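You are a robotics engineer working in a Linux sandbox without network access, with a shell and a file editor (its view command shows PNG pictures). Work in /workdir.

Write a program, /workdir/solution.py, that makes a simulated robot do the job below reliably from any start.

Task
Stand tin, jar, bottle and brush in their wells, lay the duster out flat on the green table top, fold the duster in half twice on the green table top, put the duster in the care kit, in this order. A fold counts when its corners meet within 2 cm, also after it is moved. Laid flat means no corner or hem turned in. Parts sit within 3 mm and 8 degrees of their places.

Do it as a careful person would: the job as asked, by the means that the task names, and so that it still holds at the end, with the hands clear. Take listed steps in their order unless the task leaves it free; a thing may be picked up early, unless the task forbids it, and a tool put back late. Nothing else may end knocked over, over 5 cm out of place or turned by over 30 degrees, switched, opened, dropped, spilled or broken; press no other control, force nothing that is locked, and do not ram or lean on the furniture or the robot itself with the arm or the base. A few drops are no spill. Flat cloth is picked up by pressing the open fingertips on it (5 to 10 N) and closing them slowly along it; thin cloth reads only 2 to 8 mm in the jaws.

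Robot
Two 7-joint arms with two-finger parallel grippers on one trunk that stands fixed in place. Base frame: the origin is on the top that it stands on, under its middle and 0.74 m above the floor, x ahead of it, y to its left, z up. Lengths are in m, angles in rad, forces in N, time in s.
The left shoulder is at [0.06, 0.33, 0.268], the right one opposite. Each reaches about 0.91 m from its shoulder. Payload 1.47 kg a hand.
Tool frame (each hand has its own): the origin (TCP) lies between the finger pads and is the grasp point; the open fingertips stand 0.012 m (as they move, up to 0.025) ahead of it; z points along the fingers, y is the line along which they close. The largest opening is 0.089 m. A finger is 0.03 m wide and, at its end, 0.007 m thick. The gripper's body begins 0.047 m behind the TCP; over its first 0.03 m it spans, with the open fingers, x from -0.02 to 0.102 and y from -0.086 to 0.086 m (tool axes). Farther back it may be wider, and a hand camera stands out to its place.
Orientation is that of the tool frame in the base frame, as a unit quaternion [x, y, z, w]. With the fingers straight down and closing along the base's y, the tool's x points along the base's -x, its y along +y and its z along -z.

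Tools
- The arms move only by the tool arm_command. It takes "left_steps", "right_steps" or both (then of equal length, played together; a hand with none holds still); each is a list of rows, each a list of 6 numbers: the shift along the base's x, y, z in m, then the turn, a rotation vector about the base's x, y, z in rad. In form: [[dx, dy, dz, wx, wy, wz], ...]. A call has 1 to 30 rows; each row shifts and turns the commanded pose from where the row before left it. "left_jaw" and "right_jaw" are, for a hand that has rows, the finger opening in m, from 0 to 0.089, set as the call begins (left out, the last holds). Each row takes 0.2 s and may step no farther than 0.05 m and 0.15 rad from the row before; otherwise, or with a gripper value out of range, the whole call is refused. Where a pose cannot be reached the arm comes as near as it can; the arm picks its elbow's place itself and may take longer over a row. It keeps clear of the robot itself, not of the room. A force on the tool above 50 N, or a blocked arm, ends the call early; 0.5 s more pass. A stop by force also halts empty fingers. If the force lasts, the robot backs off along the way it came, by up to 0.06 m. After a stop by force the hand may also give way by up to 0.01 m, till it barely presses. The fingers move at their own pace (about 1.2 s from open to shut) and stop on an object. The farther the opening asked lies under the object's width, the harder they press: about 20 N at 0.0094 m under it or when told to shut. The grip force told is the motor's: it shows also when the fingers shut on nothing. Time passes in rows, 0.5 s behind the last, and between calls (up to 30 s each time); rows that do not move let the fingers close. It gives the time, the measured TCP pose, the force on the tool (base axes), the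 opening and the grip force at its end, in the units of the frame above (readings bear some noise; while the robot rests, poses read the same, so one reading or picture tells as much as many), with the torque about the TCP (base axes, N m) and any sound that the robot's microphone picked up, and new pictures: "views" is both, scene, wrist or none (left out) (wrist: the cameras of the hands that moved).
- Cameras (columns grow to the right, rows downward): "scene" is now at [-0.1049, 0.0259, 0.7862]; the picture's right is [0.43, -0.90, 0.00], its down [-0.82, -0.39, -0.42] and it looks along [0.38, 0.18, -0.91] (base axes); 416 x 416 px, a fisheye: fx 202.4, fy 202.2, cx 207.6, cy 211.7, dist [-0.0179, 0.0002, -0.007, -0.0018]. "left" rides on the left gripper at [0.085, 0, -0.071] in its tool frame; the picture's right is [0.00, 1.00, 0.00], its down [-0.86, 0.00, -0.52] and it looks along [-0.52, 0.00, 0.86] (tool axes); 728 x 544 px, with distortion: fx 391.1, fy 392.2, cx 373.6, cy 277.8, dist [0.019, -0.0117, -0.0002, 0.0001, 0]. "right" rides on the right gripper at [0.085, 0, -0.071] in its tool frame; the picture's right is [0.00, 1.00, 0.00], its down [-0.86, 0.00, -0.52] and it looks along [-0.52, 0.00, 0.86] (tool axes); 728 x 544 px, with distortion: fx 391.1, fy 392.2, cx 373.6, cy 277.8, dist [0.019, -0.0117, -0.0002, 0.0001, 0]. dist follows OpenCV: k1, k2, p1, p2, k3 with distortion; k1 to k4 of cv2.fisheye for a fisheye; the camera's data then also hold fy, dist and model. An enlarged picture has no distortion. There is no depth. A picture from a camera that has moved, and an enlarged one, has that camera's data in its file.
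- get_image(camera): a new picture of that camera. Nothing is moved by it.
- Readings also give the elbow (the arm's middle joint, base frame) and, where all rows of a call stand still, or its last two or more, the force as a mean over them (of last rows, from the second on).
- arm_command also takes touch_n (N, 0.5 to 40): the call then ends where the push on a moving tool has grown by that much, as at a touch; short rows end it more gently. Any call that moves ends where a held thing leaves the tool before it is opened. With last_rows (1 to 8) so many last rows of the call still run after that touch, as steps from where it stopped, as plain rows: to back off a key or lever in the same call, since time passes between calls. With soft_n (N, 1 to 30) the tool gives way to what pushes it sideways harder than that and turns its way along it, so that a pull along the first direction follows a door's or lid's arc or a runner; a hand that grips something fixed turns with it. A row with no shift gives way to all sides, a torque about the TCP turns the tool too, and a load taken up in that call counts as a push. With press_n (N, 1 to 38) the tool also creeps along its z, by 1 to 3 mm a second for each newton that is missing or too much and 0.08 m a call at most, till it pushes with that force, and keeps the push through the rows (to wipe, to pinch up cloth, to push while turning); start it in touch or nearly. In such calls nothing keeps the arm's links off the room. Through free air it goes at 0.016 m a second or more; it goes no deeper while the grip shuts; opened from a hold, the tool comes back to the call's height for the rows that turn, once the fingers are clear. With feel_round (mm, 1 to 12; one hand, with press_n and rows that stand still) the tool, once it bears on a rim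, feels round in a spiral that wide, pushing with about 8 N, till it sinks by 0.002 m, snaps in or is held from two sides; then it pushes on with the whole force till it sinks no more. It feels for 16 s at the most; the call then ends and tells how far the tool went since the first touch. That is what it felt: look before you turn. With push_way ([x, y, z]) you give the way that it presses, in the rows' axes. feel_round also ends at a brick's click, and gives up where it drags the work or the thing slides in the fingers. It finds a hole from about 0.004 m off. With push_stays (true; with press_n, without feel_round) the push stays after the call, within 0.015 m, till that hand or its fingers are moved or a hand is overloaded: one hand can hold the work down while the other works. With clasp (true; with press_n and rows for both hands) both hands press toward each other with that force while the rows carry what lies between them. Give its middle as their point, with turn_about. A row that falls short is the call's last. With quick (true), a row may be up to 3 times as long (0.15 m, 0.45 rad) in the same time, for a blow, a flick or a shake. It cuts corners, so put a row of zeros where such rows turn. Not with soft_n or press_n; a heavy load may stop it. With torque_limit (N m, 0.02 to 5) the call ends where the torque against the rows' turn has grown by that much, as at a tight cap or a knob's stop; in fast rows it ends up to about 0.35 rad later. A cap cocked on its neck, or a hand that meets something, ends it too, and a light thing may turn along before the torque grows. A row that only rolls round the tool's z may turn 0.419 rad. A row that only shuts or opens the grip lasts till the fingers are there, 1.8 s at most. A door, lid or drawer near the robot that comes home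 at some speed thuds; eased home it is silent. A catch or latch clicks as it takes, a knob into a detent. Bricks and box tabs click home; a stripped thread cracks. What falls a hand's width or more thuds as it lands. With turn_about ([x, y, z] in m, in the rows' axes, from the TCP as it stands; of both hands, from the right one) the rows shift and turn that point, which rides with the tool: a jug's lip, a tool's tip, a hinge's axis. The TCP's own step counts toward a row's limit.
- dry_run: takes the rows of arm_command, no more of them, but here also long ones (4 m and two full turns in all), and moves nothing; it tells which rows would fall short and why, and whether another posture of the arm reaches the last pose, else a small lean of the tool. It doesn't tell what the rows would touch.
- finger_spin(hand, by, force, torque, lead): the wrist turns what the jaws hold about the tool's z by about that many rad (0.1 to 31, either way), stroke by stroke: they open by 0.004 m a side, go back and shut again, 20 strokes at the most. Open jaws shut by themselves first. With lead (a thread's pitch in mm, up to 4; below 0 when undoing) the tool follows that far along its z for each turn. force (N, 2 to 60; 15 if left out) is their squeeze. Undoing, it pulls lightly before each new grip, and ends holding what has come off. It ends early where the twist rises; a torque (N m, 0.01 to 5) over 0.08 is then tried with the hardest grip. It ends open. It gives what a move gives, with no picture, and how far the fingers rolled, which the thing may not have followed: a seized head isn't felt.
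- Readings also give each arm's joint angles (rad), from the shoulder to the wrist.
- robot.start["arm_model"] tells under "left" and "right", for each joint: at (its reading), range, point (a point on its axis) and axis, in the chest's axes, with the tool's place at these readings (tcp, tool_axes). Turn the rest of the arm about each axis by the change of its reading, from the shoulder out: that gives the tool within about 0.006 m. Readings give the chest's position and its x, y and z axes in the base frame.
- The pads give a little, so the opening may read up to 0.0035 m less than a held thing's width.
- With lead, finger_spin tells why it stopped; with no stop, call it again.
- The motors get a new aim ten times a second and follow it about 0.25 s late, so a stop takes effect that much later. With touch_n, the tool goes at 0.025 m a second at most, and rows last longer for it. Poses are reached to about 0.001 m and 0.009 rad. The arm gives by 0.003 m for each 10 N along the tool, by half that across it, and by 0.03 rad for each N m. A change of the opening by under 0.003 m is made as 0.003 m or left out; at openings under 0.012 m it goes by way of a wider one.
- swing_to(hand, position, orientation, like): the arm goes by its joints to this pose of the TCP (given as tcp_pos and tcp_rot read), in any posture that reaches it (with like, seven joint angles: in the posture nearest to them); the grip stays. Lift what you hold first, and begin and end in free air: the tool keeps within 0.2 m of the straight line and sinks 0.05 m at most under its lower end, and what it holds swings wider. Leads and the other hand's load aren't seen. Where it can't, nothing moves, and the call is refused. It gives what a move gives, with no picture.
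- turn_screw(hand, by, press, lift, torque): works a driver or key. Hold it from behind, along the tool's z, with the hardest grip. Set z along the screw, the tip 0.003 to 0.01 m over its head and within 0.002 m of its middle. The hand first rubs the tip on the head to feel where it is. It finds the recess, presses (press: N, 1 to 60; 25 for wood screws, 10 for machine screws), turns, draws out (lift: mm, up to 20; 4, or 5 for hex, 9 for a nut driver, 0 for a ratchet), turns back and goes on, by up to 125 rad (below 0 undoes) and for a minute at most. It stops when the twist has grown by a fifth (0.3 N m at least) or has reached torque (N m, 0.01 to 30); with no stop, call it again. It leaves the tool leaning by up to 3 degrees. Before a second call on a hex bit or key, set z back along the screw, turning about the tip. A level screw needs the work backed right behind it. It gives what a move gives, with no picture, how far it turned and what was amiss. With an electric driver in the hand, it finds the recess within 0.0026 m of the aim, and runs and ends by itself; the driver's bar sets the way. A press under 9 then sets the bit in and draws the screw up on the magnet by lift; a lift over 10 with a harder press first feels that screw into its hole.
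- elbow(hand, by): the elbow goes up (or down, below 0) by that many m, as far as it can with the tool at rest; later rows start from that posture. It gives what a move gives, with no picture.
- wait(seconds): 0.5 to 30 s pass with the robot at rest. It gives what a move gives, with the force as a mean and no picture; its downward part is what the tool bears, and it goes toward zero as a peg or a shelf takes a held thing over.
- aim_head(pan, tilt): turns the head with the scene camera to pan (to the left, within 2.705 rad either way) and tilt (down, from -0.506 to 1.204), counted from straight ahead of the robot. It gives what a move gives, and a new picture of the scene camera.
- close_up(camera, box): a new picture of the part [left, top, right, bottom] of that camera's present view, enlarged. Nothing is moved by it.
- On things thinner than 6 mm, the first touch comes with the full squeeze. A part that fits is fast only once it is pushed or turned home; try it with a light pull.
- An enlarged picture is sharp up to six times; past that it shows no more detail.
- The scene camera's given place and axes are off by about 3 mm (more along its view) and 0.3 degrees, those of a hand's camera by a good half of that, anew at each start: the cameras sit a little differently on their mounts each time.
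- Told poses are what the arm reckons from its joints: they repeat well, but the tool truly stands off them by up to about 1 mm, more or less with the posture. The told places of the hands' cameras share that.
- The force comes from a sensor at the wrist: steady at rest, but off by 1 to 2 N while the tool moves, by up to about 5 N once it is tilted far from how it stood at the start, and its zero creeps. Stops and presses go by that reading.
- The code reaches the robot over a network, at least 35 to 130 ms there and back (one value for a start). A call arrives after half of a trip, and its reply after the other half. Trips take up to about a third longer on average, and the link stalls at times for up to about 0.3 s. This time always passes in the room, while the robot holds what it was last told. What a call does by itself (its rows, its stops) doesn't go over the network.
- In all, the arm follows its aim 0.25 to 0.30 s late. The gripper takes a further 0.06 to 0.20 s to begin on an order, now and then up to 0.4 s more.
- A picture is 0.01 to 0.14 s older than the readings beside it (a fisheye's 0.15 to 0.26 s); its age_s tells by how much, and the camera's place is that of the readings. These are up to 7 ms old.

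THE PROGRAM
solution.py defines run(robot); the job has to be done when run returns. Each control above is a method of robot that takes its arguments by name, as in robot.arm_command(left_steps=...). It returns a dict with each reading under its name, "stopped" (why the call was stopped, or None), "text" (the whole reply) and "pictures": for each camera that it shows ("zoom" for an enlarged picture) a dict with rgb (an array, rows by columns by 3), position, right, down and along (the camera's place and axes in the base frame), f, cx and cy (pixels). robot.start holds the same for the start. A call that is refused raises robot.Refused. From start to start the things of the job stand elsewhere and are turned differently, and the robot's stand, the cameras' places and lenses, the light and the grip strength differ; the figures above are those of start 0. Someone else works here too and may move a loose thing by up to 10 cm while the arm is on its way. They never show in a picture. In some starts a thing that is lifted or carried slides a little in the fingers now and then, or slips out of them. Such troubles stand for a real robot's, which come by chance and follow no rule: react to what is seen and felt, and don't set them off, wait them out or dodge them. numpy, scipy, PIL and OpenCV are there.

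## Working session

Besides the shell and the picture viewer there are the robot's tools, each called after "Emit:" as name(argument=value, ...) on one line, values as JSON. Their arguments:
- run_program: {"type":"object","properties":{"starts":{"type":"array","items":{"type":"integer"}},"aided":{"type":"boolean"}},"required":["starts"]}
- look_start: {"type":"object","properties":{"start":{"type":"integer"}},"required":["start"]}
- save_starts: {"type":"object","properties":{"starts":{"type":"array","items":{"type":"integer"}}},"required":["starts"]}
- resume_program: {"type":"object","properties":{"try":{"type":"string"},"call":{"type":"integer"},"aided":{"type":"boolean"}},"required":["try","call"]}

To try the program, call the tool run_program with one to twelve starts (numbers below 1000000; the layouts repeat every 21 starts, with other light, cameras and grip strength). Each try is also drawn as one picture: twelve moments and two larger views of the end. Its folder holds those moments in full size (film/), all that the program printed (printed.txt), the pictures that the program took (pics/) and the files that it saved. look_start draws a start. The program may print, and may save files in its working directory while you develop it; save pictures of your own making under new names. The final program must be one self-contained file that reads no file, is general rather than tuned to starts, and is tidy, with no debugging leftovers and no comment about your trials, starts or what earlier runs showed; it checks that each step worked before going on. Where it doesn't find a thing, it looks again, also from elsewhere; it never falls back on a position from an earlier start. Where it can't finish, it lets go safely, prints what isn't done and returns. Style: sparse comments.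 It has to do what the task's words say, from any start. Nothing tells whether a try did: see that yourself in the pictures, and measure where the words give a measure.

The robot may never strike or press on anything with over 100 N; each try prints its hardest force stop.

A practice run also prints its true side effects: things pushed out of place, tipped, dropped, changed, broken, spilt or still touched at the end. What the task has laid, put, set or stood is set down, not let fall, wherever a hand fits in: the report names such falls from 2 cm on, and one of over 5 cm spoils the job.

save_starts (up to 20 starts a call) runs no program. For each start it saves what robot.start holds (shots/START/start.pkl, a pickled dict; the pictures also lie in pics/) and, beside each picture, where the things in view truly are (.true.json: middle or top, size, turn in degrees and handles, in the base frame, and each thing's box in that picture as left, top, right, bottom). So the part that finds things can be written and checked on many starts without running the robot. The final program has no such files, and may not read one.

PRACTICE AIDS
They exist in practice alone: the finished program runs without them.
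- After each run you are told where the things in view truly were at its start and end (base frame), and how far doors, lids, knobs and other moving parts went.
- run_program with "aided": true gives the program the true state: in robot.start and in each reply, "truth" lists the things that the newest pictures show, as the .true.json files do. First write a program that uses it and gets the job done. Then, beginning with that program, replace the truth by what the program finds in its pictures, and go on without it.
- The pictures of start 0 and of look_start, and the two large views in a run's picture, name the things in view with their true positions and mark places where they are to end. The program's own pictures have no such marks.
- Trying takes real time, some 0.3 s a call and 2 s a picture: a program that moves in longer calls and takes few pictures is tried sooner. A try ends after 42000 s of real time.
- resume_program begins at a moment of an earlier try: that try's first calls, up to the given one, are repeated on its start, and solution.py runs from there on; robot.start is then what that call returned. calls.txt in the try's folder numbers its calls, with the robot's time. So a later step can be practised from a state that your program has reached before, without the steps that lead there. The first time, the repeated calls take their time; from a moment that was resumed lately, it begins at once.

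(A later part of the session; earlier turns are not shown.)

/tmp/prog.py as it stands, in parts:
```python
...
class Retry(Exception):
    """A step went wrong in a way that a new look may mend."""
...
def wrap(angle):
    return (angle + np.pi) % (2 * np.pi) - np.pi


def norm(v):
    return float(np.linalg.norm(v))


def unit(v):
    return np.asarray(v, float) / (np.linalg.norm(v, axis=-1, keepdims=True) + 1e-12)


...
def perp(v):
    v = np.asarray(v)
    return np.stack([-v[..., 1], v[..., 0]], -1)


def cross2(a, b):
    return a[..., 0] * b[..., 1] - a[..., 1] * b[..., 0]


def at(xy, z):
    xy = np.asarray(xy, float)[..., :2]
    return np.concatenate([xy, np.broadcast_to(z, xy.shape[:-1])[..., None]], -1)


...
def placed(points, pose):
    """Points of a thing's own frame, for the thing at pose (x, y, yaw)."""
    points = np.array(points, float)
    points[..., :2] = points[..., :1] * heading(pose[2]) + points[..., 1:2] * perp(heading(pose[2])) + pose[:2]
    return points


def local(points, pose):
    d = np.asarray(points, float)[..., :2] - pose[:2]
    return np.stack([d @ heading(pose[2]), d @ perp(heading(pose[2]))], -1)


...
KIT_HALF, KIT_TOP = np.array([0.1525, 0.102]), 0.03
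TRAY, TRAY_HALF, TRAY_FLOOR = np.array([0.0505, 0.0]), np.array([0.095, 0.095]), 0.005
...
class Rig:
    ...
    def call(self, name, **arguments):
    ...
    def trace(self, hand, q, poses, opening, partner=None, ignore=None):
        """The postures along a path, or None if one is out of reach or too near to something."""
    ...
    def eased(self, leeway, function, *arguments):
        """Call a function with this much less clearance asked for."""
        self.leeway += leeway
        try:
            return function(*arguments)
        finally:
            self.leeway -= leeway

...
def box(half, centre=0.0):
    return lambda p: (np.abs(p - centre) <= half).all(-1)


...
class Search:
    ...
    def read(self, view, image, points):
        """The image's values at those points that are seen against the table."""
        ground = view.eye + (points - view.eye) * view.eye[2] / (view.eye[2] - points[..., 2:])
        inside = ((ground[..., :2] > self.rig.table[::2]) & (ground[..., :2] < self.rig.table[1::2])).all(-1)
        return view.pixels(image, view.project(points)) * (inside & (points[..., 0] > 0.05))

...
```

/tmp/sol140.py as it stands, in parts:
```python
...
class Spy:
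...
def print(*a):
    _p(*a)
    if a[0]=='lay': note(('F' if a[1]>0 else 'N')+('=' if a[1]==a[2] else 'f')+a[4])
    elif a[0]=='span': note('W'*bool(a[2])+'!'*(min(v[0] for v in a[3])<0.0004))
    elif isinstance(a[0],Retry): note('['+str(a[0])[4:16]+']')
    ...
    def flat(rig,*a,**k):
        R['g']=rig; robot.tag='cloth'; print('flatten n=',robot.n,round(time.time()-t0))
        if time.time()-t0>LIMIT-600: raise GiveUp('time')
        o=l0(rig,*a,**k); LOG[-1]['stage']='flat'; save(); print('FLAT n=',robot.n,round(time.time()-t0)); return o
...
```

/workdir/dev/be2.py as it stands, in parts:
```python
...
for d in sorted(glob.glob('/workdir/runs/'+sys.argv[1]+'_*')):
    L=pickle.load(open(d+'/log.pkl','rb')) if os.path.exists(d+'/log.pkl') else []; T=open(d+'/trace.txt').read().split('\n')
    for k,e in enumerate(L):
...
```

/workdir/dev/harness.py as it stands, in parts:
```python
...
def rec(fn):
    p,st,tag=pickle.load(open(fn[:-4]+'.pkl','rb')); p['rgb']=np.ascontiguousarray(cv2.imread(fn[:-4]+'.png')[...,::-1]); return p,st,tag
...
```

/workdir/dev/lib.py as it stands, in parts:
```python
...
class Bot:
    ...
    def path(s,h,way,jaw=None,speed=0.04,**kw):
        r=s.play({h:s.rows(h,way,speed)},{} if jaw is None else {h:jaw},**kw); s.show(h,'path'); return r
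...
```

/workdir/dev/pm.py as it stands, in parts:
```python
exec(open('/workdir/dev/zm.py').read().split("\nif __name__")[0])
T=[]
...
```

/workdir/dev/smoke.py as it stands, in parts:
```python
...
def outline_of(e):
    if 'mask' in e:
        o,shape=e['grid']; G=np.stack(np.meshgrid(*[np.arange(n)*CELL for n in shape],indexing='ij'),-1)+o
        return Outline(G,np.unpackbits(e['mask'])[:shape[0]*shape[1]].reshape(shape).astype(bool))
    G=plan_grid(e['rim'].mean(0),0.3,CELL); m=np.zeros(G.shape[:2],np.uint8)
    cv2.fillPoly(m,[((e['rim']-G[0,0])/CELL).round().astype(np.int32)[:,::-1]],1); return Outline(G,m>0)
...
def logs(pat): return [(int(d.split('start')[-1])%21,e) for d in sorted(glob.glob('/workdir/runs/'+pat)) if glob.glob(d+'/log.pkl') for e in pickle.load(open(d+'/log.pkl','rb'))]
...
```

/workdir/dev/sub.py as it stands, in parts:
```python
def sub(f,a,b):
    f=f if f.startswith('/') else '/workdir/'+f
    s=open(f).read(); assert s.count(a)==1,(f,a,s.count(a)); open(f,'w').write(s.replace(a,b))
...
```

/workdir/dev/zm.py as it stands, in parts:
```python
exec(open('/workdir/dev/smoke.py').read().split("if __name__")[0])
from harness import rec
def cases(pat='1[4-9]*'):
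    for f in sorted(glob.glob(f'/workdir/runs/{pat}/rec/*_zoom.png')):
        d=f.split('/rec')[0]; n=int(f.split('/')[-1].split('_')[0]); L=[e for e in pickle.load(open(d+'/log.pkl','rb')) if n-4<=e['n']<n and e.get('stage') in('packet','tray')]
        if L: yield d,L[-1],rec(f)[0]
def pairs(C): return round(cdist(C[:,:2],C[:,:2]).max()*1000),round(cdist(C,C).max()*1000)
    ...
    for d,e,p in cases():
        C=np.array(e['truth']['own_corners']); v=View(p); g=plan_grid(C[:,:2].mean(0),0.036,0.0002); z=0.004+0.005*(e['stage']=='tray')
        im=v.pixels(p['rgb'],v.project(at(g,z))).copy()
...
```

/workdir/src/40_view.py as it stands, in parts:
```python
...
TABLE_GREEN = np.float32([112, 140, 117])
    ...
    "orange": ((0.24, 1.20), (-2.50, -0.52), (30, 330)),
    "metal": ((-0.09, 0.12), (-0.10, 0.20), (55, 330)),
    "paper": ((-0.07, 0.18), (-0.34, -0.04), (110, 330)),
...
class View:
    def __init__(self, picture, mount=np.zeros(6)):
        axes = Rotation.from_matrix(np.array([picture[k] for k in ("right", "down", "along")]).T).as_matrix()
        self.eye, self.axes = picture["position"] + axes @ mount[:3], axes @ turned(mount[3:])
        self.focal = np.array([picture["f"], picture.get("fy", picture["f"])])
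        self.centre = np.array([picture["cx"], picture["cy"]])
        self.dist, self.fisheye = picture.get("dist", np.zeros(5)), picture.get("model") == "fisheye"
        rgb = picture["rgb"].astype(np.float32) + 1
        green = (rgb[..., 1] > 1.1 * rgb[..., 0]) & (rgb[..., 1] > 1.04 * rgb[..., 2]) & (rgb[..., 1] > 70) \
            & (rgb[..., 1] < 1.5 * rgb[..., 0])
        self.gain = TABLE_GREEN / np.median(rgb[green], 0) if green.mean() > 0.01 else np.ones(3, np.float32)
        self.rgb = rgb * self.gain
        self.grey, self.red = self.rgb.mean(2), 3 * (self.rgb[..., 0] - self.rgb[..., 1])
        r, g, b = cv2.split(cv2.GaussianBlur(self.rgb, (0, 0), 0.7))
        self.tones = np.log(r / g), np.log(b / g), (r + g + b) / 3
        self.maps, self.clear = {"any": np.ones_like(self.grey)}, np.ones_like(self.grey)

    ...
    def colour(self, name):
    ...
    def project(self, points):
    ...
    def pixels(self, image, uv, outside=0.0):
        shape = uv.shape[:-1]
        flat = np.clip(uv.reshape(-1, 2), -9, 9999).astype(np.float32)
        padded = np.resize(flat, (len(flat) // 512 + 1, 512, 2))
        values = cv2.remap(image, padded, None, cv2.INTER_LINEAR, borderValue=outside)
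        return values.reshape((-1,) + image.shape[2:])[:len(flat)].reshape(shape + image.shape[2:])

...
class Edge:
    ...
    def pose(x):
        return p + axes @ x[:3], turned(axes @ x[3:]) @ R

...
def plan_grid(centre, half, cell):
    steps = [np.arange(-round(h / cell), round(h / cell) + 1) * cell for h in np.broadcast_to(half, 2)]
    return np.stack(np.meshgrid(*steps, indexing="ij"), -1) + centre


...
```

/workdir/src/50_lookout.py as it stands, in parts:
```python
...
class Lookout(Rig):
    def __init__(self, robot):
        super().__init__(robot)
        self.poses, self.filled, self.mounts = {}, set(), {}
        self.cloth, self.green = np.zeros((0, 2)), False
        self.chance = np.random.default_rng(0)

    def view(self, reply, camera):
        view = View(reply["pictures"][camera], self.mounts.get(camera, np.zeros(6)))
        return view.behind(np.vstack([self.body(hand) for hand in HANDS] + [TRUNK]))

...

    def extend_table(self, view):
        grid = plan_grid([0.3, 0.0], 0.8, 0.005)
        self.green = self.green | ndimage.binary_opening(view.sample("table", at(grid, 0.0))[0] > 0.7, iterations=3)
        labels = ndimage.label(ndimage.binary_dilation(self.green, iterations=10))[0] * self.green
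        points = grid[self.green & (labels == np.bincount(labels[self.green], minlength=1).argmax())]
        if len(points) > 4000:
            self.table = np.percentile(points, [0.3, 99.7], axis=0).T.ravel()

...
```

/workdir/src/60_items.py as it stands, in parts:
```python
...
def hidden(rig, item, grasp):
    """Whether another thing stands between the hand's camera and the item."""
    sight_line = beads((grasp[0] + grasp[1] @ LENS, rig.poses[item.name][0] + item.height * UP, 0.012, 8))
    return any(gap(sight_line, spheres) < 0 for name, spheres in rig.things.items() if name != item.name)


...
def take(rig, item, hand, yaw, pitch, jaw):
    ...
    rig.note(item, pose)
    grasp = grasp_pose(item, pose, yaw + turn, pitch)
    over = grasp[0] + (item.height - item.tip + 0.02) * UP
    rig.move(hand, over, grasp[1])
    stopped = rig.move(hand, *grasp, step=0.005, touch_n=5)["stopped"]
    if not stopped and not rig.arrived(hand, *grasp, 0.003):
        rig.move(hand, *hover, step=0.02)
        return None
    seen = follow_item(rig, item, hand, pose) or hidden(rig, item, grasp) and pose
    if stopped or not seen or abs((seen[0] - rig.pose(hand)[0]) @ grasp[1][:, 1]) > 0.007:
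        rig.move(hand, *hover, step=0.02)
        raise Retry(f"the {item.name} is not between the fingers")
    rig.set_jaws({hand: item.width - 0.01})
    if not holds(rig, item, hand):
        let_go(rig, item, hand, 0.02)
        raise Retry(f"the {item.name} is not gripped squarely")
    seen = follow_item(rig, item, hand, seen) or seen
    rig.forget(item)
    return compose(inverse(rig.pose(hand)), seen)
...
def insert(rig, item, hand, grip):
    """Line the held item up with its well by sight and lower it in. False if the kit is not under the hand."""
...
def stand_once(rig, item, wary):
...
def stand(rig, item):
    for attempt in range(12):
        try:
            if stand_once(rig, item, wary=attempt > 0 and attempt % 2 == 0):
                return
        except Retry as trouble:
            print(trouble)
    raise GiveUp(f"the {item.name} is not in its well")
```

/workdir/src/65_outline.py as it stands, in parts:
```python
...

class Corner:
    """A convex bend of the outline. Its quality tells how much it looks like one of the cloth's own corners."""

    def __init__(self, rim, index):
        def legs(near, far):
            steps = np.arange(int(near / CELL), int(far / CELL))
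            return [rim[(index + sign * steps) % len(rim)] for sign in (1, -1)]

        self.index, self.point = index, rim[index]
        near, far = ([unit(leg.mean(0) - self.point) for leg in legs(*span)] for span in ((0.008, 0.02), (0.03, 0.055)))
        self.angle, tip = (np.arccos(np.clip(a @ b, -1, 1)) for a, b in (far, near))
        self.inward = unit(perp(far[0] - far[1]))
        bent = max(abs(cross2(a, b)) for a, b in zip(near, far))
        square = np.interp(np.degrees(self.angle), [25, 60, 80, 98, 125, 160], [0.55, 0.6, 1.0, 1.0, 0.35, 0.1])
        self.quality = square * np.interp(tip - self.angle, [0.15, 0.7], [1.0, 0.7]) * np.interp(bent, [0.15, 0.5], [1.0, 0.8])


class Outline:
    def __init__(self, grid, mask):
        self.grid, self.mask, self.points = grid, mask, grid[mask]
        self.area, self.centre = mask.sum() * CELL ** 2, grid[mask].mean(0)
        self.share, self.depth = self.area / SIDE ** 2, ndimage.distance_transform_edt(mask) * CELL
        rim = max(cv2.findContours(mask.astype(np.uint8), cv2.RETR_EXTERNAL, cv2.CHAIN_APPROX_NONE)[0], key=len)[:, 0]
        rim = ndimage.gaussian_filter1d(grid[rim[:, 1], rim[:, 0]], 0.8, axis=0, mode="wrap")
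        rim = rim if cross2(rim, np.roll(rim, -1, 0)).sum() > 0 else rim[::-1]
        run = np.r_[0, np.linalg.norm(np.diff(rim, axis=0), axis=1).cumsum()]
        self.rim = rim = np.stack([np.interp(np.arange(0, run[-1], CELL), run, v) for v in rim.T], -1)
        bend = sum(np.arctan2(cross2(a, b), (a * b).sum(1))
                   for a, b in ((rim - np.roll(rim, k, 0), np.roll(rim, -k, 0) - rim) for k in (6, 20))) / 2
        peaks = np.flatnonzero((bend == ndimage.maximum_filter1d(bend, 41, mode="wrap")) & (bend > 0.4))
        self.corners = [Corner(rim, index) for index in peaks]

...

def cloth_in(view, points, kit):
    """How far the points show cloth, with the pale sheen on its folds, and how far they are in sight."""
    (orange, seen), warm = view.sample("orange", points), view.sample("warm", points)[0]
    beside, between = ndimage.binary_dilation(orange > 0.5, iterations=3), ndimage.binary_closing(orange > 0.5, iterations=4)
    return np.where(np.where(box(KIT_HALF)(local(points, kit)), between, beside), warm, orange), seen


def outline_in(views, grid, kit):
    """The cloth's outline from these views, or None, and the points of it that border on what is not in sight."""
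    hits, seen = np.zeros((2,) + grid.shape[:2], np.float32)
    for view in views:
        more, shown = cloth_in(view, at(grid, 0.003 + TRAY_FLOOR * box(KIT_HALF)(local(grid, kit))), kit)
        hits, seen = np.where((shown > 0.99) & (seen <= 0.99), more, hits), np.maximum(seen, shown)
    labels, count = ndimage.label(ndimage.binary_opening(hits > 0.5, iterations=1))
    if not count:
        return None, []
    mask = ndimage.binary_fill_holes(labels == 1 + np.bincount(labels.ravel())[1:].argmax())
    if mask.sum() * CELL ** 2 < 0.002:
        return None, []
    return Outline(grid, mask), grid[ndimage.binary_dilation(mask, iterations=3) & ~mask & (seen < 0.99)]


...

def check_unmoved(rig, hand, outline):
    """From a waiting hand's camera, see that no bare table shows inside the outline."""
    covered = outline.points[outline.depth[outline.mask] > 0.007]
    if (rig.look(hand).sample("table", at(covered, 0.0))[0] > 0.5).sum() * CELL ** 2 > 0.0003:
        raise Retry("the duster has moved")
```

View /workdir/viz/m.png

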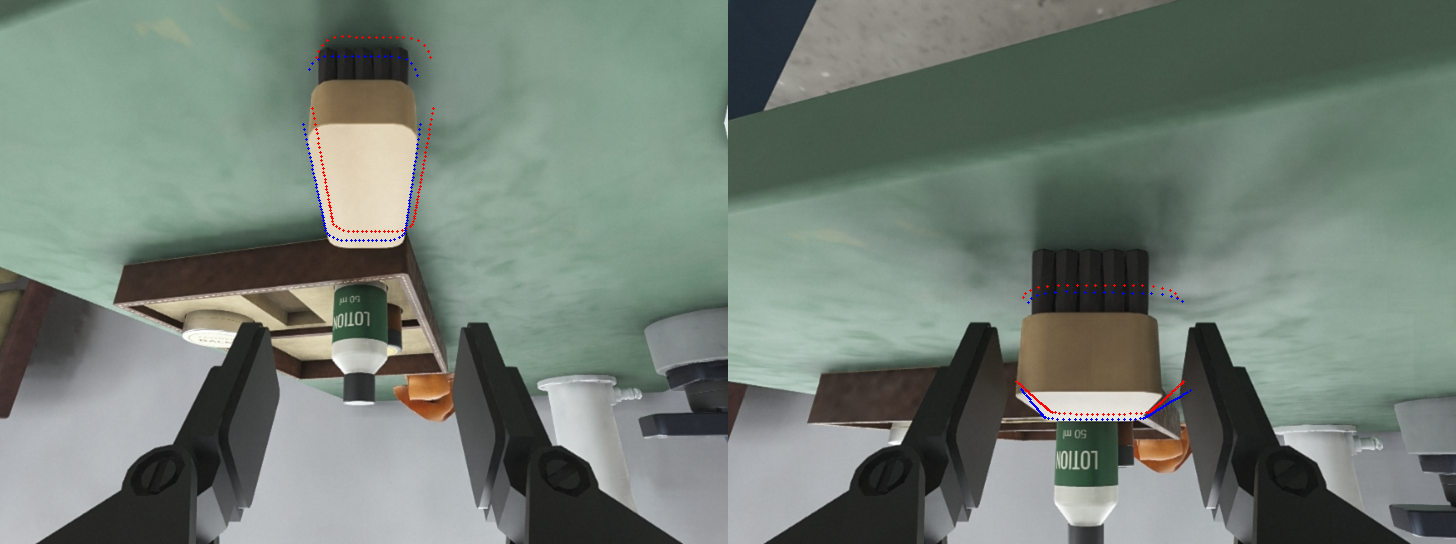

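```bash
cd /workdir && cat > /tmp/p1.py <<'E'
exec(open('/workdir/dev/zm.py').read().split("\nif __name__")[0])
import re
mm=lambda v:str((np.array(v)*1000).round().astype(int).tolist()).replace(' ','')
for d,e,_ in cases():
    if e['stage']!='tray': continue
    there=np.r_[placed(TRAY,e['kit']),wrap(4*e['kit'][2])/4]; T=[l for l in open(d+'/trace.txt') if l.startswith('[') and e['n']-25<int(l[1:].split()[0])<e['n'] and ' L n=' in l and ' R n=' in l]
    i=max(k for k,l in enumerate(T) if "'left_jaw': 0.022" in l); o=outline_of(e); r=local(o.rim,there)
    print(d[-3:],[mm(local(np.array([eval(x) for x in re.findall(r'p=(\[[^]]*\])',l)]),there)) for l in T[i-1:i+1]],'corners',mm(local(np.array(e['truth']['own_corners']),there)),'rim',mm(r.min(0)),mm(r.max(0)),e['truth']['top_z'])
E
python /tmp/p1.py
```

```text
171 ['[[-73,55],[-66,-52]]', '[[-67,80],[-63,-79]]'] corners [[-80,-76],[-73,-70],[-76,-71],[-79,-79]] rim [-94,-84] [59,75] 0.031
171 ['[[76,53],[71,-56]]', '[[81,81],[74,-85]]'] corners [[85,-75],[68,-78],[79,-62],[83,-57]] rim [-60,-77] [91,82] 0.024
174 ['[[74,54],[72,-54]]', '[[76,79],[72,-79]]'] corners [[81,-72],[65,-73],[69,-79],[79,-73]] rim [-55,-92] [98,62] 0.039
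177 ['[[74,57],[76,-56]]', '[[77,85],[78,-85]]'] corners [[84,-71],[75,-74],[77,-74],[80,-70]] rim [-66,-75] [97,77] 0.031
178 ['[[72,56],[78,-55]]', '[[74,80],[81,-80]]'] corners [[91,-78],[83,-69],[81,-83],[83,-76]] rim [-63,-83] [97,74] 0.027
```

```bash
cd /workdir && cp -r src /tmp/src140 && cat > /tmp/ed1.py <<'E'
import sys; sys.path.insert(0,'/workdir/dev')
from sub import *
# items
sub('src/50_lookout.py',"self.poses, self.filled, self.mounts = {}, set(), {}","self.poses, self.filled, self.doubted, self.mounts = {}, set(), set(), {}")
sub('src/60_items.py',"""or hidden(rig, item, grasp) and pose
    if stopped or not seen or abs((seen[0] - rig.pose(hand)[0]) @ grasp[1][:, 1]) > 0.007:
""","""or (hidden(rig, item, grasp) or item.name in rig.doubted) and pose
    if stopped or not seen or abs((seen[0] - rig.pose(hand)[0]) @ grasp[1][:, 1]) > 0.007:
        rig.doubted.add(item.name)
""")
sub('src/60_items.py',"""    for attempt in range(12):
        try:
            if stand_once(rig, item, wary=attempt > 0 and attempt % 2 == 0):""","""    for attempt in range(16):
        try:
            if rig.eased(0.005 * (attempt > 3), stand_once, rig, item, attempt > 0 and attempt % 2 == 0):""")
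# views
sub('src/40_view.py','''    "metal":''','''    "duster": ((0.10, 1.50), (-2.50, -0.52), (30, 330)),
    "metal":''')
sub('src/40_view.py',"def __init__(self, picture, mount=np.zeros(6)):","def __init__(self, picture, mount=np.zeros(6), camera=None, gain=None):")
sub('src/40_view.py',"""        self.gain = TABLE_GREEN / np.median(rgb[green], 0) if green.mean() > 0.01 else np.ones(3, np.float32)
        self.rgb = rgb * self.gain
""","""        if gain is None:
            gain = TABLE_GREEN / np.median(rgb[green], 0) if green.mean() > 0.01 else np.ones(3, np.float32)
        self.mount, self.camera, self.gain, self.rgb = mount, camera, gain, rgb * gain
""")
sub('src/50_lookout.py',"self.mounts.get(camera, np.zeros(6)))","self.mounts.get(camera, np.zeros(6)), camera)")
sub('src/50_lookout.py',"""    def extend_table(""","""    def close_up(self, view, point):
        half = np.array([64, 48])
        middle = np.clip(view.project(point), half, np.array(view.grey.shape[::-1]) - half - 1).astype(int)
        reply = self.call("close_up", camera=view.camera, box=np.r_[middle - half, middle + half].tolist())
        return View(reply["pictures"]["zoom"], view.mount, view.camera, view.gain)

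    def extend_table(""")
f='src/65_outline.py'
sub(f,"""    def __init__(self, grid, mask):
        self.grid, self.mask, self.points = grid, mask, grid[mask]""","""    def __init__(self, grid, mask, view=None):
        self.grid, self.mask, self.points, self.view = grid, mask, grid[mask], view""")
sub(f,"""    labels, count = ndimage.label(ndimage.binary_opening(hits > 0.5, iterations=1))
    if not count:
        return None, []
    mask = ndimage.binary_fill_holes(labels == 1 + np.bincount(labels.ravel())[1:].argmax())
""","""    mask = ndimage.binary_fill_holes(largest(ndimage.binary_opening(hits > 0.5)))
""")
sub(f,"return Outline(grid, mask), grid","return Outline(grid, mask, views[-1]), grid")
sub(f,"def cloth_in(",'''def largest(mask):
    labels = ndimage.label(mask)[0]
    return labels == 1 + np.bincount(labels.ravel(), minlength=2)[1:].argmax()


def cloth_in(''')
sub(f,"def check_unmoved(",'''def corner_spread(rig, outline, near):
    """How far apart the layers end at this corner of the folded duster, as far as a close-up shows them:
    the tips that stand out against the ground, and that of the top layer."""
    corner = min(outline.quad(), key=lambda point: norm(point - near))
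    out, height = unit(corner - outline.centre), 0.006 + TRAY_FLOOR * box(KIT_HALF)(local(corner, rig.kit))
    view, grid = rig.close_up(outline.view, at(corner - 0.018 * out, height)), plan_grid(corner - 0.018 * out, 0.03, 0.0002)
    uv = view.project(at(grid, height))
    cloth = ndimage.binary_fill_holes(largest(ndimage.gaussian_filter(view.pixels(view.colour("duster"), uv), 1.5) > 0.5))
    slope = ndimage.gaussian_gradient_magnitude(np.log(view.pixels(view.grey, uv, 1.0)), 2.0)
    slope -= ndimage.grey_opening(slope, 13)
    if cloth.mean() < 0.1:
        raise Retry("the duster's corner is not in sight")
    hems = largest(~cloth | (slope > max(0.003, 4 * np.median(slope[cloth]))))
    layers = ndimage.label(ndimage.distance_transform_edt(~hems) > 12)[0]
    top = grid[layers == layers.flat[(grid @ out + (layers == 0)).argmin()]]
    rim = max(cv2.findContours(cloth.astype(np.uint8), cv2.RETR_EXTERNAL, cv2.CHAIN_APPROX_NONE)[0], key=len)[:, 0, ::-1]
    seen = ndimage.binary_erosion(view.pixels(view.clear, uv) > 0.99, iterations=12)
    bend = bend_of(rim, 10) * seen[tuple(rim.T)]
    sharp = rim[(bend > 0.85) & (bend == ndimage.maximum_filter1d(bend, 15, mode="wrap"))]
    ends = np.vstack([grid[tuple(sharp.T)], top[(top @ out).argmax()] + 0.005 * out])
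    return cdist(ends, ends).max()


def check_unmoved(''')
sub(f,"""        bend = sum(np.arctan2(cross2(a, b), (a * b).sum(1))
                   for a, b in ((rim - np.roll(rim, k, 0), np.roll(rim, -k, 0) - rim) for k in (6, 20))) / 2
""","""        bend = (bend_of(rim, 6) + bend_of(rim, 20)) / 2
""")
sub(f,"class Corner:",'''def bend_of(rim, steps):
    a, b = rim - np.roll(rim, steps, 0), np.roll(rim, -steps, 0) - rim
    return np.arctan2(cross2(a, b), (a * b).sum(1))


class Corner:''')
E
python /tmp/ed1.py && cat > dev/zs.py <<'E'
exec(open('/workdir/dev/zm.py').read().split("\nif __name__")[0])
for d,e,p in cases('140*'):
    C=np.array(e['truth']['own_corners']); o=outline_of(e); o.view=View(rec(d+'/'+e['pic'])[0])
    class R: kit=e['kit']; close_up=Lookout.close_up; call=lambda s,*a,**k:{'pictures':{'zoom':p}}
    print(d[-3:],e['stage'],pairs(C),round(corner_spread(R(),o,C[:,:2].mean(0))*1000))
E
python dev/zs.py
cat > /tmp/fr.py <<'E'
exec(open('/workdir/dev/smoke.py').read().split("if __name__")[0])
mm=lambda v:str((np.array(v)*1000).round().astype(int).tolist()).replace(' ','')
def frame(self):
        quad, found = self.quad(), []
        for k, point in enumerate(quad):
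            normals, offsets = [], []
            for step in (1, -1):
                along, way = unit(quad[(k + step) % 4] - point), self.rim - point
                hem = self.rim[(np.abs(way @ along - 0.075) < 0.045) & (np.abs(way @ perp(along)) < 0.04)]
                fit = cv2.fitLine(1000 * hem, cv2.DIST_L1, 0, 0.01, 0.001).reshape(2, 2) if len(hem) > 20 else (along, 1000 * point)
                normals.append(perp(fit[0])); offsets.append(normals[-1] @ fit[1] / 1000)
            found.append(np.linalg.lstsq(normals, offsets, rcond=None)[0])
        return np.array(found)
for i,e in logs('140*'):
    if e.get('stage') or i==5 and 439<=e['n']<=489:
        o=outline_of(e); print(i,e.get('stage'),mm(np.linalg.norm(frame(o)-o.frame(),axis=1)),end='; ')
E
python /tmp/fr.py
```

```text
168 packet (25, 25) 7
171 packet (6, 9) 1
171 tray (10, 16) 4
171 packet (18, 21) 15
171 tray (26, 26) 19
174 packet (15, 20) 8
174 tray (16, 17) 16
175 packet (29, 29) 23
177 packet (12, 15) 13
177 tray (9, 10) 7
178 packet (8, 9) 1
178 tray (14, 14) 11
0 flat [0,0,0,0]; 0 strip [0,0,0,0]; 0 packet [0,1,0,0]; 0 flat [1,1,0,1]; 0 flat [1,1,0,1]; 0 strip [0,0,1,0]; 1 flat [0,0,6,1]; 1 strip [1,0,1,0]; 3 flat [1,1,1,2]; 3 strip [1,0,0,0]; 3 packet [1,0,0,1]; 3 tray [0,0,0,0]; 3 flat [1,0,1,0]; 3 strip [0,0,0,0]; 3 packet [0,0,0,0]; 3 tray [1,2,1,0]; 4 flat [0,1,0,0]; 4 flat [1,1,0,0]; 4 flat [1,2,0,0]; 5 flat [1,0,0,0]; 5 strip [8,0,1,1]; 5 None [2,0,1,3]; 5 None [0,10,1,1]; 5 None [1,1,2,1]; 5 None [0,1,0,0]; 5 None [0,6,1,1]; 5 None [2,1,2,2]; 6 flat [0,1,1,1]; 6 strip [0,2,1,0]; 6 flat [0,0,0,1]; 6 strip [2,0,0,1]; 6 packet [0,1,1,0]; 6 tray [1,0,0,0]; 7 flat [1,0,1,1]; 7 flat [1,0,0,0]; 7 strip [1,2,1,0]; 7 packet [0,0,1,0]; 8 flat [1,0,0,2]; 8 strip [0,0,2,3]; 9 flat [0,1,0,0]; 9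 strip [0,1,1,1]; 9 packet [1,0,0,0]; 9 tray [0,0,1,1]; 9 flat [0,1,0,1]; 10 flat [0,0,0,0]; 10 strip [0,1,0,0]; 10 packet [1,1,0,0]; 10 tray [1,1,1,0]; 10 flat [0,1,0,0]; 
```

```bash
cd /workdir && wc -l src/*.py && cat src/85_fold.py
```

```text
   113 src/10_head.py
   143 src/20_arm.py
   284 src/30_rig.py
   177 src/40_view.py
   156 src/45_models.py
   162 src/50_lookout.py
    86 src/55_toppled.py
   367 src/60_items.py
   186 src/65_outline.py
   276 src/70_hands.py
   298 src/80_flatten.py
   260 src/85_fold.py
    27 src/90_run.py
  2535 total
# ---------------------------------------------------------------- folding and packing

OVERHANG, BITE, SCOOP_JAW = 0.019, 0.024, 0.088
# The way of the lower fingertip out from under the cloth, as (distance outward, height).
LEAVE = ((0, 0), (0, 0), (0.008, 0.003), (0.016, 0.007), (0.024, 0.013), (0.031, 0.022), (0.033, 0.04), (0.033, 0.08))
# Leans of a folding hand at the start, on top and at the end; the flatter the hand, the less the cloth is strained.
LEANS = {"left": ((0.8, 1.1, 0.8), (0.8, 0.95, 0.7), (0.8, 0.8, 0.6), (0.7, 0.75, 0.55), (0.62, 0.65, 0.48), (0.55, 0.55, 0.4)),
         "right": ((0.8, 1.1, 0.8), (0.8, 1.1, 0.6), (0.8, 1.0, 0.42), (0.7, 0.9, 0.7), (0.7, 0.9, 0.42), (0.56, 0.7, 0.4))}
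# How a packing hand ends: its lean, and how much of the way it has rolled from hanging cloth to lying cloth.
ENDINGS = ((0.58, 0.88), (0.5, 0.88), (0.58, 0.7), (0.5, 0.7), (0.42, 0.88), (0.42, 0.7), (0.68, 0.7), (0.5, 0.55), (0.34, 0.65))


class Spoilt(Retry):
    """The duster has to be laid flat again."""


class Piece:
    """The duster, flat or folded, as a rectangle with a side that is to face away from the robot."""

    def __init__(self, rig, outline, yaw):
        self.rig, self.area, self.lengths = rig, outline.area, None
        self.note(outline, yaw)

    def note(self, outline, yaw):
        """Its left and right side are measured from their near ends, as the far ones may droop over the table's edge."""
        frame = outline.frame()
        far_right, far_left, near_left, near_right = np.roll(frame, -(frame @ heading(yaw - np.pi / 4)).argmax(), 0)
        nears, sides = np.array([near_left, near_right]), np.array([far_left - near_left, far_right - near_right])
        if self.lengths is None:
            self.lengths = np.linalg.norm(sides, axis=1, keepdims=True)
        self.outline, self.ways = outline, unit(sides)
        self.middles, self.yaw = nears + self.ways * self.lengths / 2, angle_of(self.ways.sum(0))

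    def look(self, yaw):
        outline = overlook(self.rig, 0.25 + self.lengths.max() / 2)
        if not 0.84 < outline.area / self.area < 1.1:
            raise Spoilt("the duster got rumpled")
        self.note(outline, yaw)

    def bring_to_edge(self, length, y, back):
        """Slide it till its far side juts out a little over the table's edge."""
        for play in (0.004, 0.004, 0.004, 0.005, 0.007, 0.009):
            ends = self.middles + self.ways * length / 2
            yaw, jut = wrap(angle_of(ends[0] - ends[1]) - np.pi / 2), ends[:, 0] - self.rig.edge
            if abs(yaw) < 0.08 and np.abs(jut - OVERHANG).max() < play and abs(ends[:, 1].mean() - y) < 2 * play:
                return
            lag = 0.015 * yaw + np.clip(2 * yaw, -0.027, 0.027)
            start, goal = np.r_[ends.mean(0), yaw], np.array([self.rig.edge + OVERHANG, y, -lag])
            if not slide(self.rig, *(np.r_[placed([-back, 0], place), place[2]] for place in (start, goal))):
                raise Spoilt("no hand can slide the duster")
            self.rig.cloth, self.yaw = placed([-length / 2, 0], goal)[None], 0.0
            self.look(0.0)
        raise Spoilt("the duster does not stay at the table's edge")


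def scooping(hand, point, tilt, yaw, opening=0.0, roll=0.0, pitch=0.0):
    """Fingers that lean in from the hand's own side, with the tip of the lower one at a point."""
    sign = SIGN[hand]
    R = turned(yaw * UP) @ turned([0, pitch, 0]) @ turned([-sign * tilt, 0, 0]) @ down(np.pi * (sign > 0) - sign * roll)
    return point - tip_length(opening) * R[:, 2] + opening / 2 * np.sign(R[2, 1]) * R[:, 1], R


def arc(angle, roundness):
    """A point of the way over a fold: a gable (roundness 1) suits limp cloth, a circle (2) a stiff sheet."""
    return heading(angle) / np.linalg.norm(heading(angle), roundness)


def leaving(p, R):
    """Poses that draw parting fingers out from under the cloth."""
    p, out = p + 0.01 * np.sign(R[2, 1]) * R[:, 1], unit(at(-R[:, 2], 0.0))
    return [(p + distance * out + z * UP, R) for distance, z in LEAVE]


def slip_out(rig, hands):
    rig.glide({hand: leaving(*rig.aims[hand]) for hand in hands}, {hand: 0.022 for hand in hands})


class Scoop:
    """A hold that leaves no crease: one finger goes under a corner that juts out over the table's far edge.
    The cloth curves up into the fingers, so on a narrow piece the hands have to close in on each other."""

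    def __init__(self, rig, hand, middle, way, tilt, narrow):
        self.rig, self.hand, self.way, self.tilt = rig, hand, way, tilt
        self.out, self.yaw, self.give = SIGN[hand] * perp(way), -0.13 * SIGN[hand], 0.0065 if narrow else 0.001
        self.pivot = middle - BITE * self.out
        self.reach = (rig.edge + 0.02 - self.pivot[0]) / way[0]
        self.point = self.pivot + self.reach * way - self.give * self.out
        spot = self.point + self.give * self.out * (0.2 if hand == "left" else 1)
        low = max(0.012 - SCOOP_JAW * np.sin(tilt), -0.04 if hand == "left" else -0.046)
        # Outward, ahead, up and the opening: the finger follows a drooping corner out as it lifts it.
        way = ((0.042 + 0.02 * narrow, 0, 0.04, SCOOP_JAW), (0.042, 0, low, SCOOP_JAW), (0, 0, low, SCOOP_JAW),
               (0.006, 0.005, -0.02, SCOOP_JAW), (0.001, 0.001, -0.004, SCOOP_JAW), (0, 0, -0.001, 0.045), (0, 0, 0.002, 0.006))
        self.jaws = [jaw for *_, jaw in way]
        self.poses = [scooping(hand, at(spot + [x, SIGN[hand] * y], z), tilt, self.yaw, jaw) for y, x, z, jaw in way]

    def errand(self, poses):
        lifted = scooping(self.hand, at(self.point - 0.002 * self.way, 0.012), self.tilt, self.yaw)
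        return Errand(self.rig, self.hand, [self.poses[0], lifted] + poses + leaving(*poses[-1])[-3:], SCOOP_JAW, True, self.poses[1:3])

    def folding(self, tilts, pitch, top, slack, roundness):
        """The errand that turns the corner over, onto the other end of its side, by a way that neither pulls nor pushes the rest."""
        poses = []
        for t in np.linspace(0, 1, 13)[1:]:
            along, rise = arc(np.pi * t, roundness)
            inward = self.give * (1 - 0.4 * t) + slack * np.sin(np.pi * t)
            point = at(self.pivot + self.reach * along * self.way - inward * self.out,
                       (0.006 + (top - 0.006) * t) * (1 - rise) + (self.reach + 0.002) * rise)
            tilt = np.interp(t, [0, 0.4, 0.55, 0.8], np.array(tilts)[[0, 1, 1, 2]])
            yaw = self.yaw + 2 * t * (angle_of(self.way) - self.yaw)
            poses.append(scooping(self.hand, point, tilt, yaw, roll=np.pi * t, pitch=pitch * t))
        return self.errand(poses)

    def packing(self, here, there, way, top, tilt, share):
        """The errand that lets the packet hang from its far side and draws it into the tray, away from the robot or toward it."""
        def pose(place, x, z, roll, tilt):
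            inward = 0.012 * (self.tilt - tilt) * SIGN[self.hand]
            return scooping(self.hand, at(placed([x, y - inward], place), z), tilt, self.yaw + place[2] - here[2], roll=roll)

        x, y = local(self.point, here)
        length, foot, poses = x + SIDE / 4, -SIDE / 4, []
        for angle in np.array([1, 2, 3]) * np.pi / 6:
            along, rise = arc(angle, 1.5)
            poses.append(pose(here, foot + length * along, 0.006 + length * rise, angle, self.tilt))
        poses += [pose(here + t * (there - here), foot + t * (way * (foot - 0.01) - foot), 0.25, np.pi / 2, tilt if t else self.tilt)
                  for t in np.arange(4) / 3]
        for t in np.linspace(0, 1, 6):
            along, rise = arc((1 - t) * np.pi / 2, 1.5)
            poses.append(pose(there, way * (foot - 0.01 + (length + 0.01) * along), top * (1 - rise) + (length - BITE - 0.005) * rise,
                              (1 - way * share * t ** 1.5) * np.pi / 2, tilt))
        return self.errand(poses)

    def take(self):
        rig, hand = self.rig, self.hand
        stops = [{hand: pose} for pose in self.poses]
        if play(rig, *stops[1:3], step=0.02, touch_n=10)["stopped"]:
            rig.edges.append(rig.edge + 0.004)
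            rig.move(hand, *self.poses[0])
            return False
        play(rig, *stops[3:-2], step=0.012)
        for stop, jaw in zip(stops[-2:], self.jaws[-2:]):
            play(rig, stop, step=0.008, jaws={hand: jaw})
        rig.set_jaws({hand: 0.0})
        return holding(rig, hand)


def take_across(rig, piece, plans):
    """Take the corners, play the errands and let go. False if the hands cannot get there."""
    errands = [errand for _, errand in plans]
    if not get_ready(rig, errands):
        return False
    check_unmoved(rig, "left", piece.outline)
    if all(scoop.take() for scoop, _ in plans[::-1]):
        play(rig, stops_of(errands)[2], step=0.004)
        squeeze(rig, weak_gaps(rig, HANDS))
    if not all(holding(rig, hand) for hand in HANDS):
        slip_out(rig, [hand for hand in HANDS if rig.opening(hand) < 0.02] or HANDS[1:])
        raise Retry("the duster's corner is not between the fingers")
    convey(rig, *stops_of(errands)[3:-3], step=0.02)
    slip_out(rig, HANDS)
    return True


def fold_plans(rig, first, middles, ways):
    """Pairs of holds and errands that fold the far end onto the near one, the flattest hands first."""
    bulge, *course = (0.001, 0.013, 0.011, 1.3) if first else (0.003, 0.015, 0.002, 1.5)
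    for skipped in (0, 3, 5):
        plans = []
        for hand, middle, way in zip(HANDS, middles + bulge * ways, ways):
            scoops = ((Scoop(rig, hand, middle, way, tilts[0], not first), tilts, pitch)
                      for tilts in LEANS[hand][skipped:] for pitch in (0.35, 0.5, 0.2))
            options = ((scoop, scoop.folding(tilts, pitch, *course)) for scoop, tilts, pitch in scoops)
            plans += itertools.islice((plan for plan in options if plan[1].postures), 1)
        if len(plans) < 2:
            return
        yield plans


def pack_plans(rig, middles, ways):
    """Pairs of holds and errands that take the packet into the tray, the gentlest first."""
    here, there = np.r_[middles.mean(0), angle_of(ways.sum(0))], np.r_[placed(TRAY, rig.kit), wrap(4 * rig.kit[2]) / 4]
    scoops = [Scoop(rig, hand, middle, way, 0.8, True) for hand, middle, way in zip(HANDS, middles, ways)]
    for top, way in itertools.product((0.024, 0.03), (1, -1)):
        options = []
        for scoop in scoops:
            plans = ((scoop, scoop.packing(here, there, way, top, *ending)) for ending in ENDINGS)
            options.append(list(itertools.islice((plan for plan in plans if plan[1].postures), 3)))
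        yield from itertools.product(*options)


def work_from_edge(rig, piece, size, lanes, back, planner):
    """Slide the piece to the table's edge, in the first lane where the arms have room, and play the first plan that they can."""
    def roomy(y):
        middles = np.array([[rig.edge + OVERHANG - size[0] / 2, y + sign * size[1] / 2] for sign in (1, -1)])
        return any(planner(middles, np.eye(2)[[0, 0]]))

    piece.bring_to_edge(size[0], next((y for y in lanes if roomy(y - 0.006) and roomy(y + 0.006)), lanes[0]), back)
    for leeway in (0.0, 0.005):
        if rig.eased(leeway, lambda: any(take_across(rig, piece, plans) for plans in planner(piece.middles, piece.ways))):
            return
    raise Retry("the hands have no room to move the duster")


def fold(rig, piece, side, first):
    lanes = lane(rig, rig.table[3] - 0.39) + np.array([0, 0.008, -0.008, 0.016, 0.03]) if first else lane(rig) - np.array([0.02, 0, 0.04])
    work_from_edge(rig, piece, (side, side if first else side / 2), lanes, 0.06 if first else 0.1, functools.partial(fold_plans, rig, first))
    rig.cloth = (piece.middles - piece.ways * side / 4).mean(0)[None]


def pack(rig, piece, side):
    """Carry the folded duster by the side where its layers end, so that they stay together."""
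    lanes = lane(rig) + np.array([-0.02, 0, 0.02, 0.04])
    work_from_edge(rig, piece, (side / 2, side / 2), lanes, side / 4, functools.partial(pack_plans, rig))
    rig.cloth = placed(TRAY, rig.kit)[None]


def persist(rig, piece, step, *arguments):
    """Try a step again for as long as the duster keeps its shape."""
    for _ in range(3):
        try:
            return step(rig, piece, *arguments)
        except Spoilt:
            raise
        except Retry as trouble:
            print(trouble)
            release(rig)
            piece.look(piece.yaw)
    raise Spoilt("the step keeps failing")


def is_folded(outline, size, play, fill):
    """Whether the outline fills a rectangle of this size; layers that miss each other make it larger."""
    return (outline.size() - size < play).all() and outline.area > fill * np.prod(size)


def put_away(rig):
    """Lay the duster flat, fold it twice and pack it; after a poor fold, begin again."""
    rig.berth = 0.008
    for attempt in range(12):
        try:
            if "left" not in rig.mounts and rig.park("right"):
                rig.calibrate("left", np.array([min(rig.kit[0], 0.4), max(rig.kit[1] + 0.06, -0.1)]))
            outline = flatten(rig, anew=attempt > 0)
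            side, play = np.median(outline.widths()), 0.014 + 0.0005 * attempt
            # A quarter turn to the left before each next step brings the open corners to the far right.
            for first, yaw, size in ((True, 0.0, [side / 2, side]), (False, -np.pi / 2, [side / 2, side / 2])):
                persist(rig, Piece(rig, outline, yaw), fold, side, first)
                outline = measure(rig, 0.25 + size[1] / 2)
                if not is_folded(outline, size, [play, play + 0.005 * first], 0.88):
                    raise Spoilt("the duster's corners do not meet")
            persist(rig, Piece(rig, outline, -np.pi / 2), pack, side)
            outline = measure(rig, 0.32)
            if is_folded(outline, size, play + 0.006, 0.8) and box(TRAY_HALF + 0.002, TRAY)(local(outline.rim, rig.kit)).all():
                return
            print("the duster does not lie folded in the tray")
        except Retry as trouble:
            print(trouble)
            release(rig)
    raise GiveUp("the duster does not lie folded in the kit")
```

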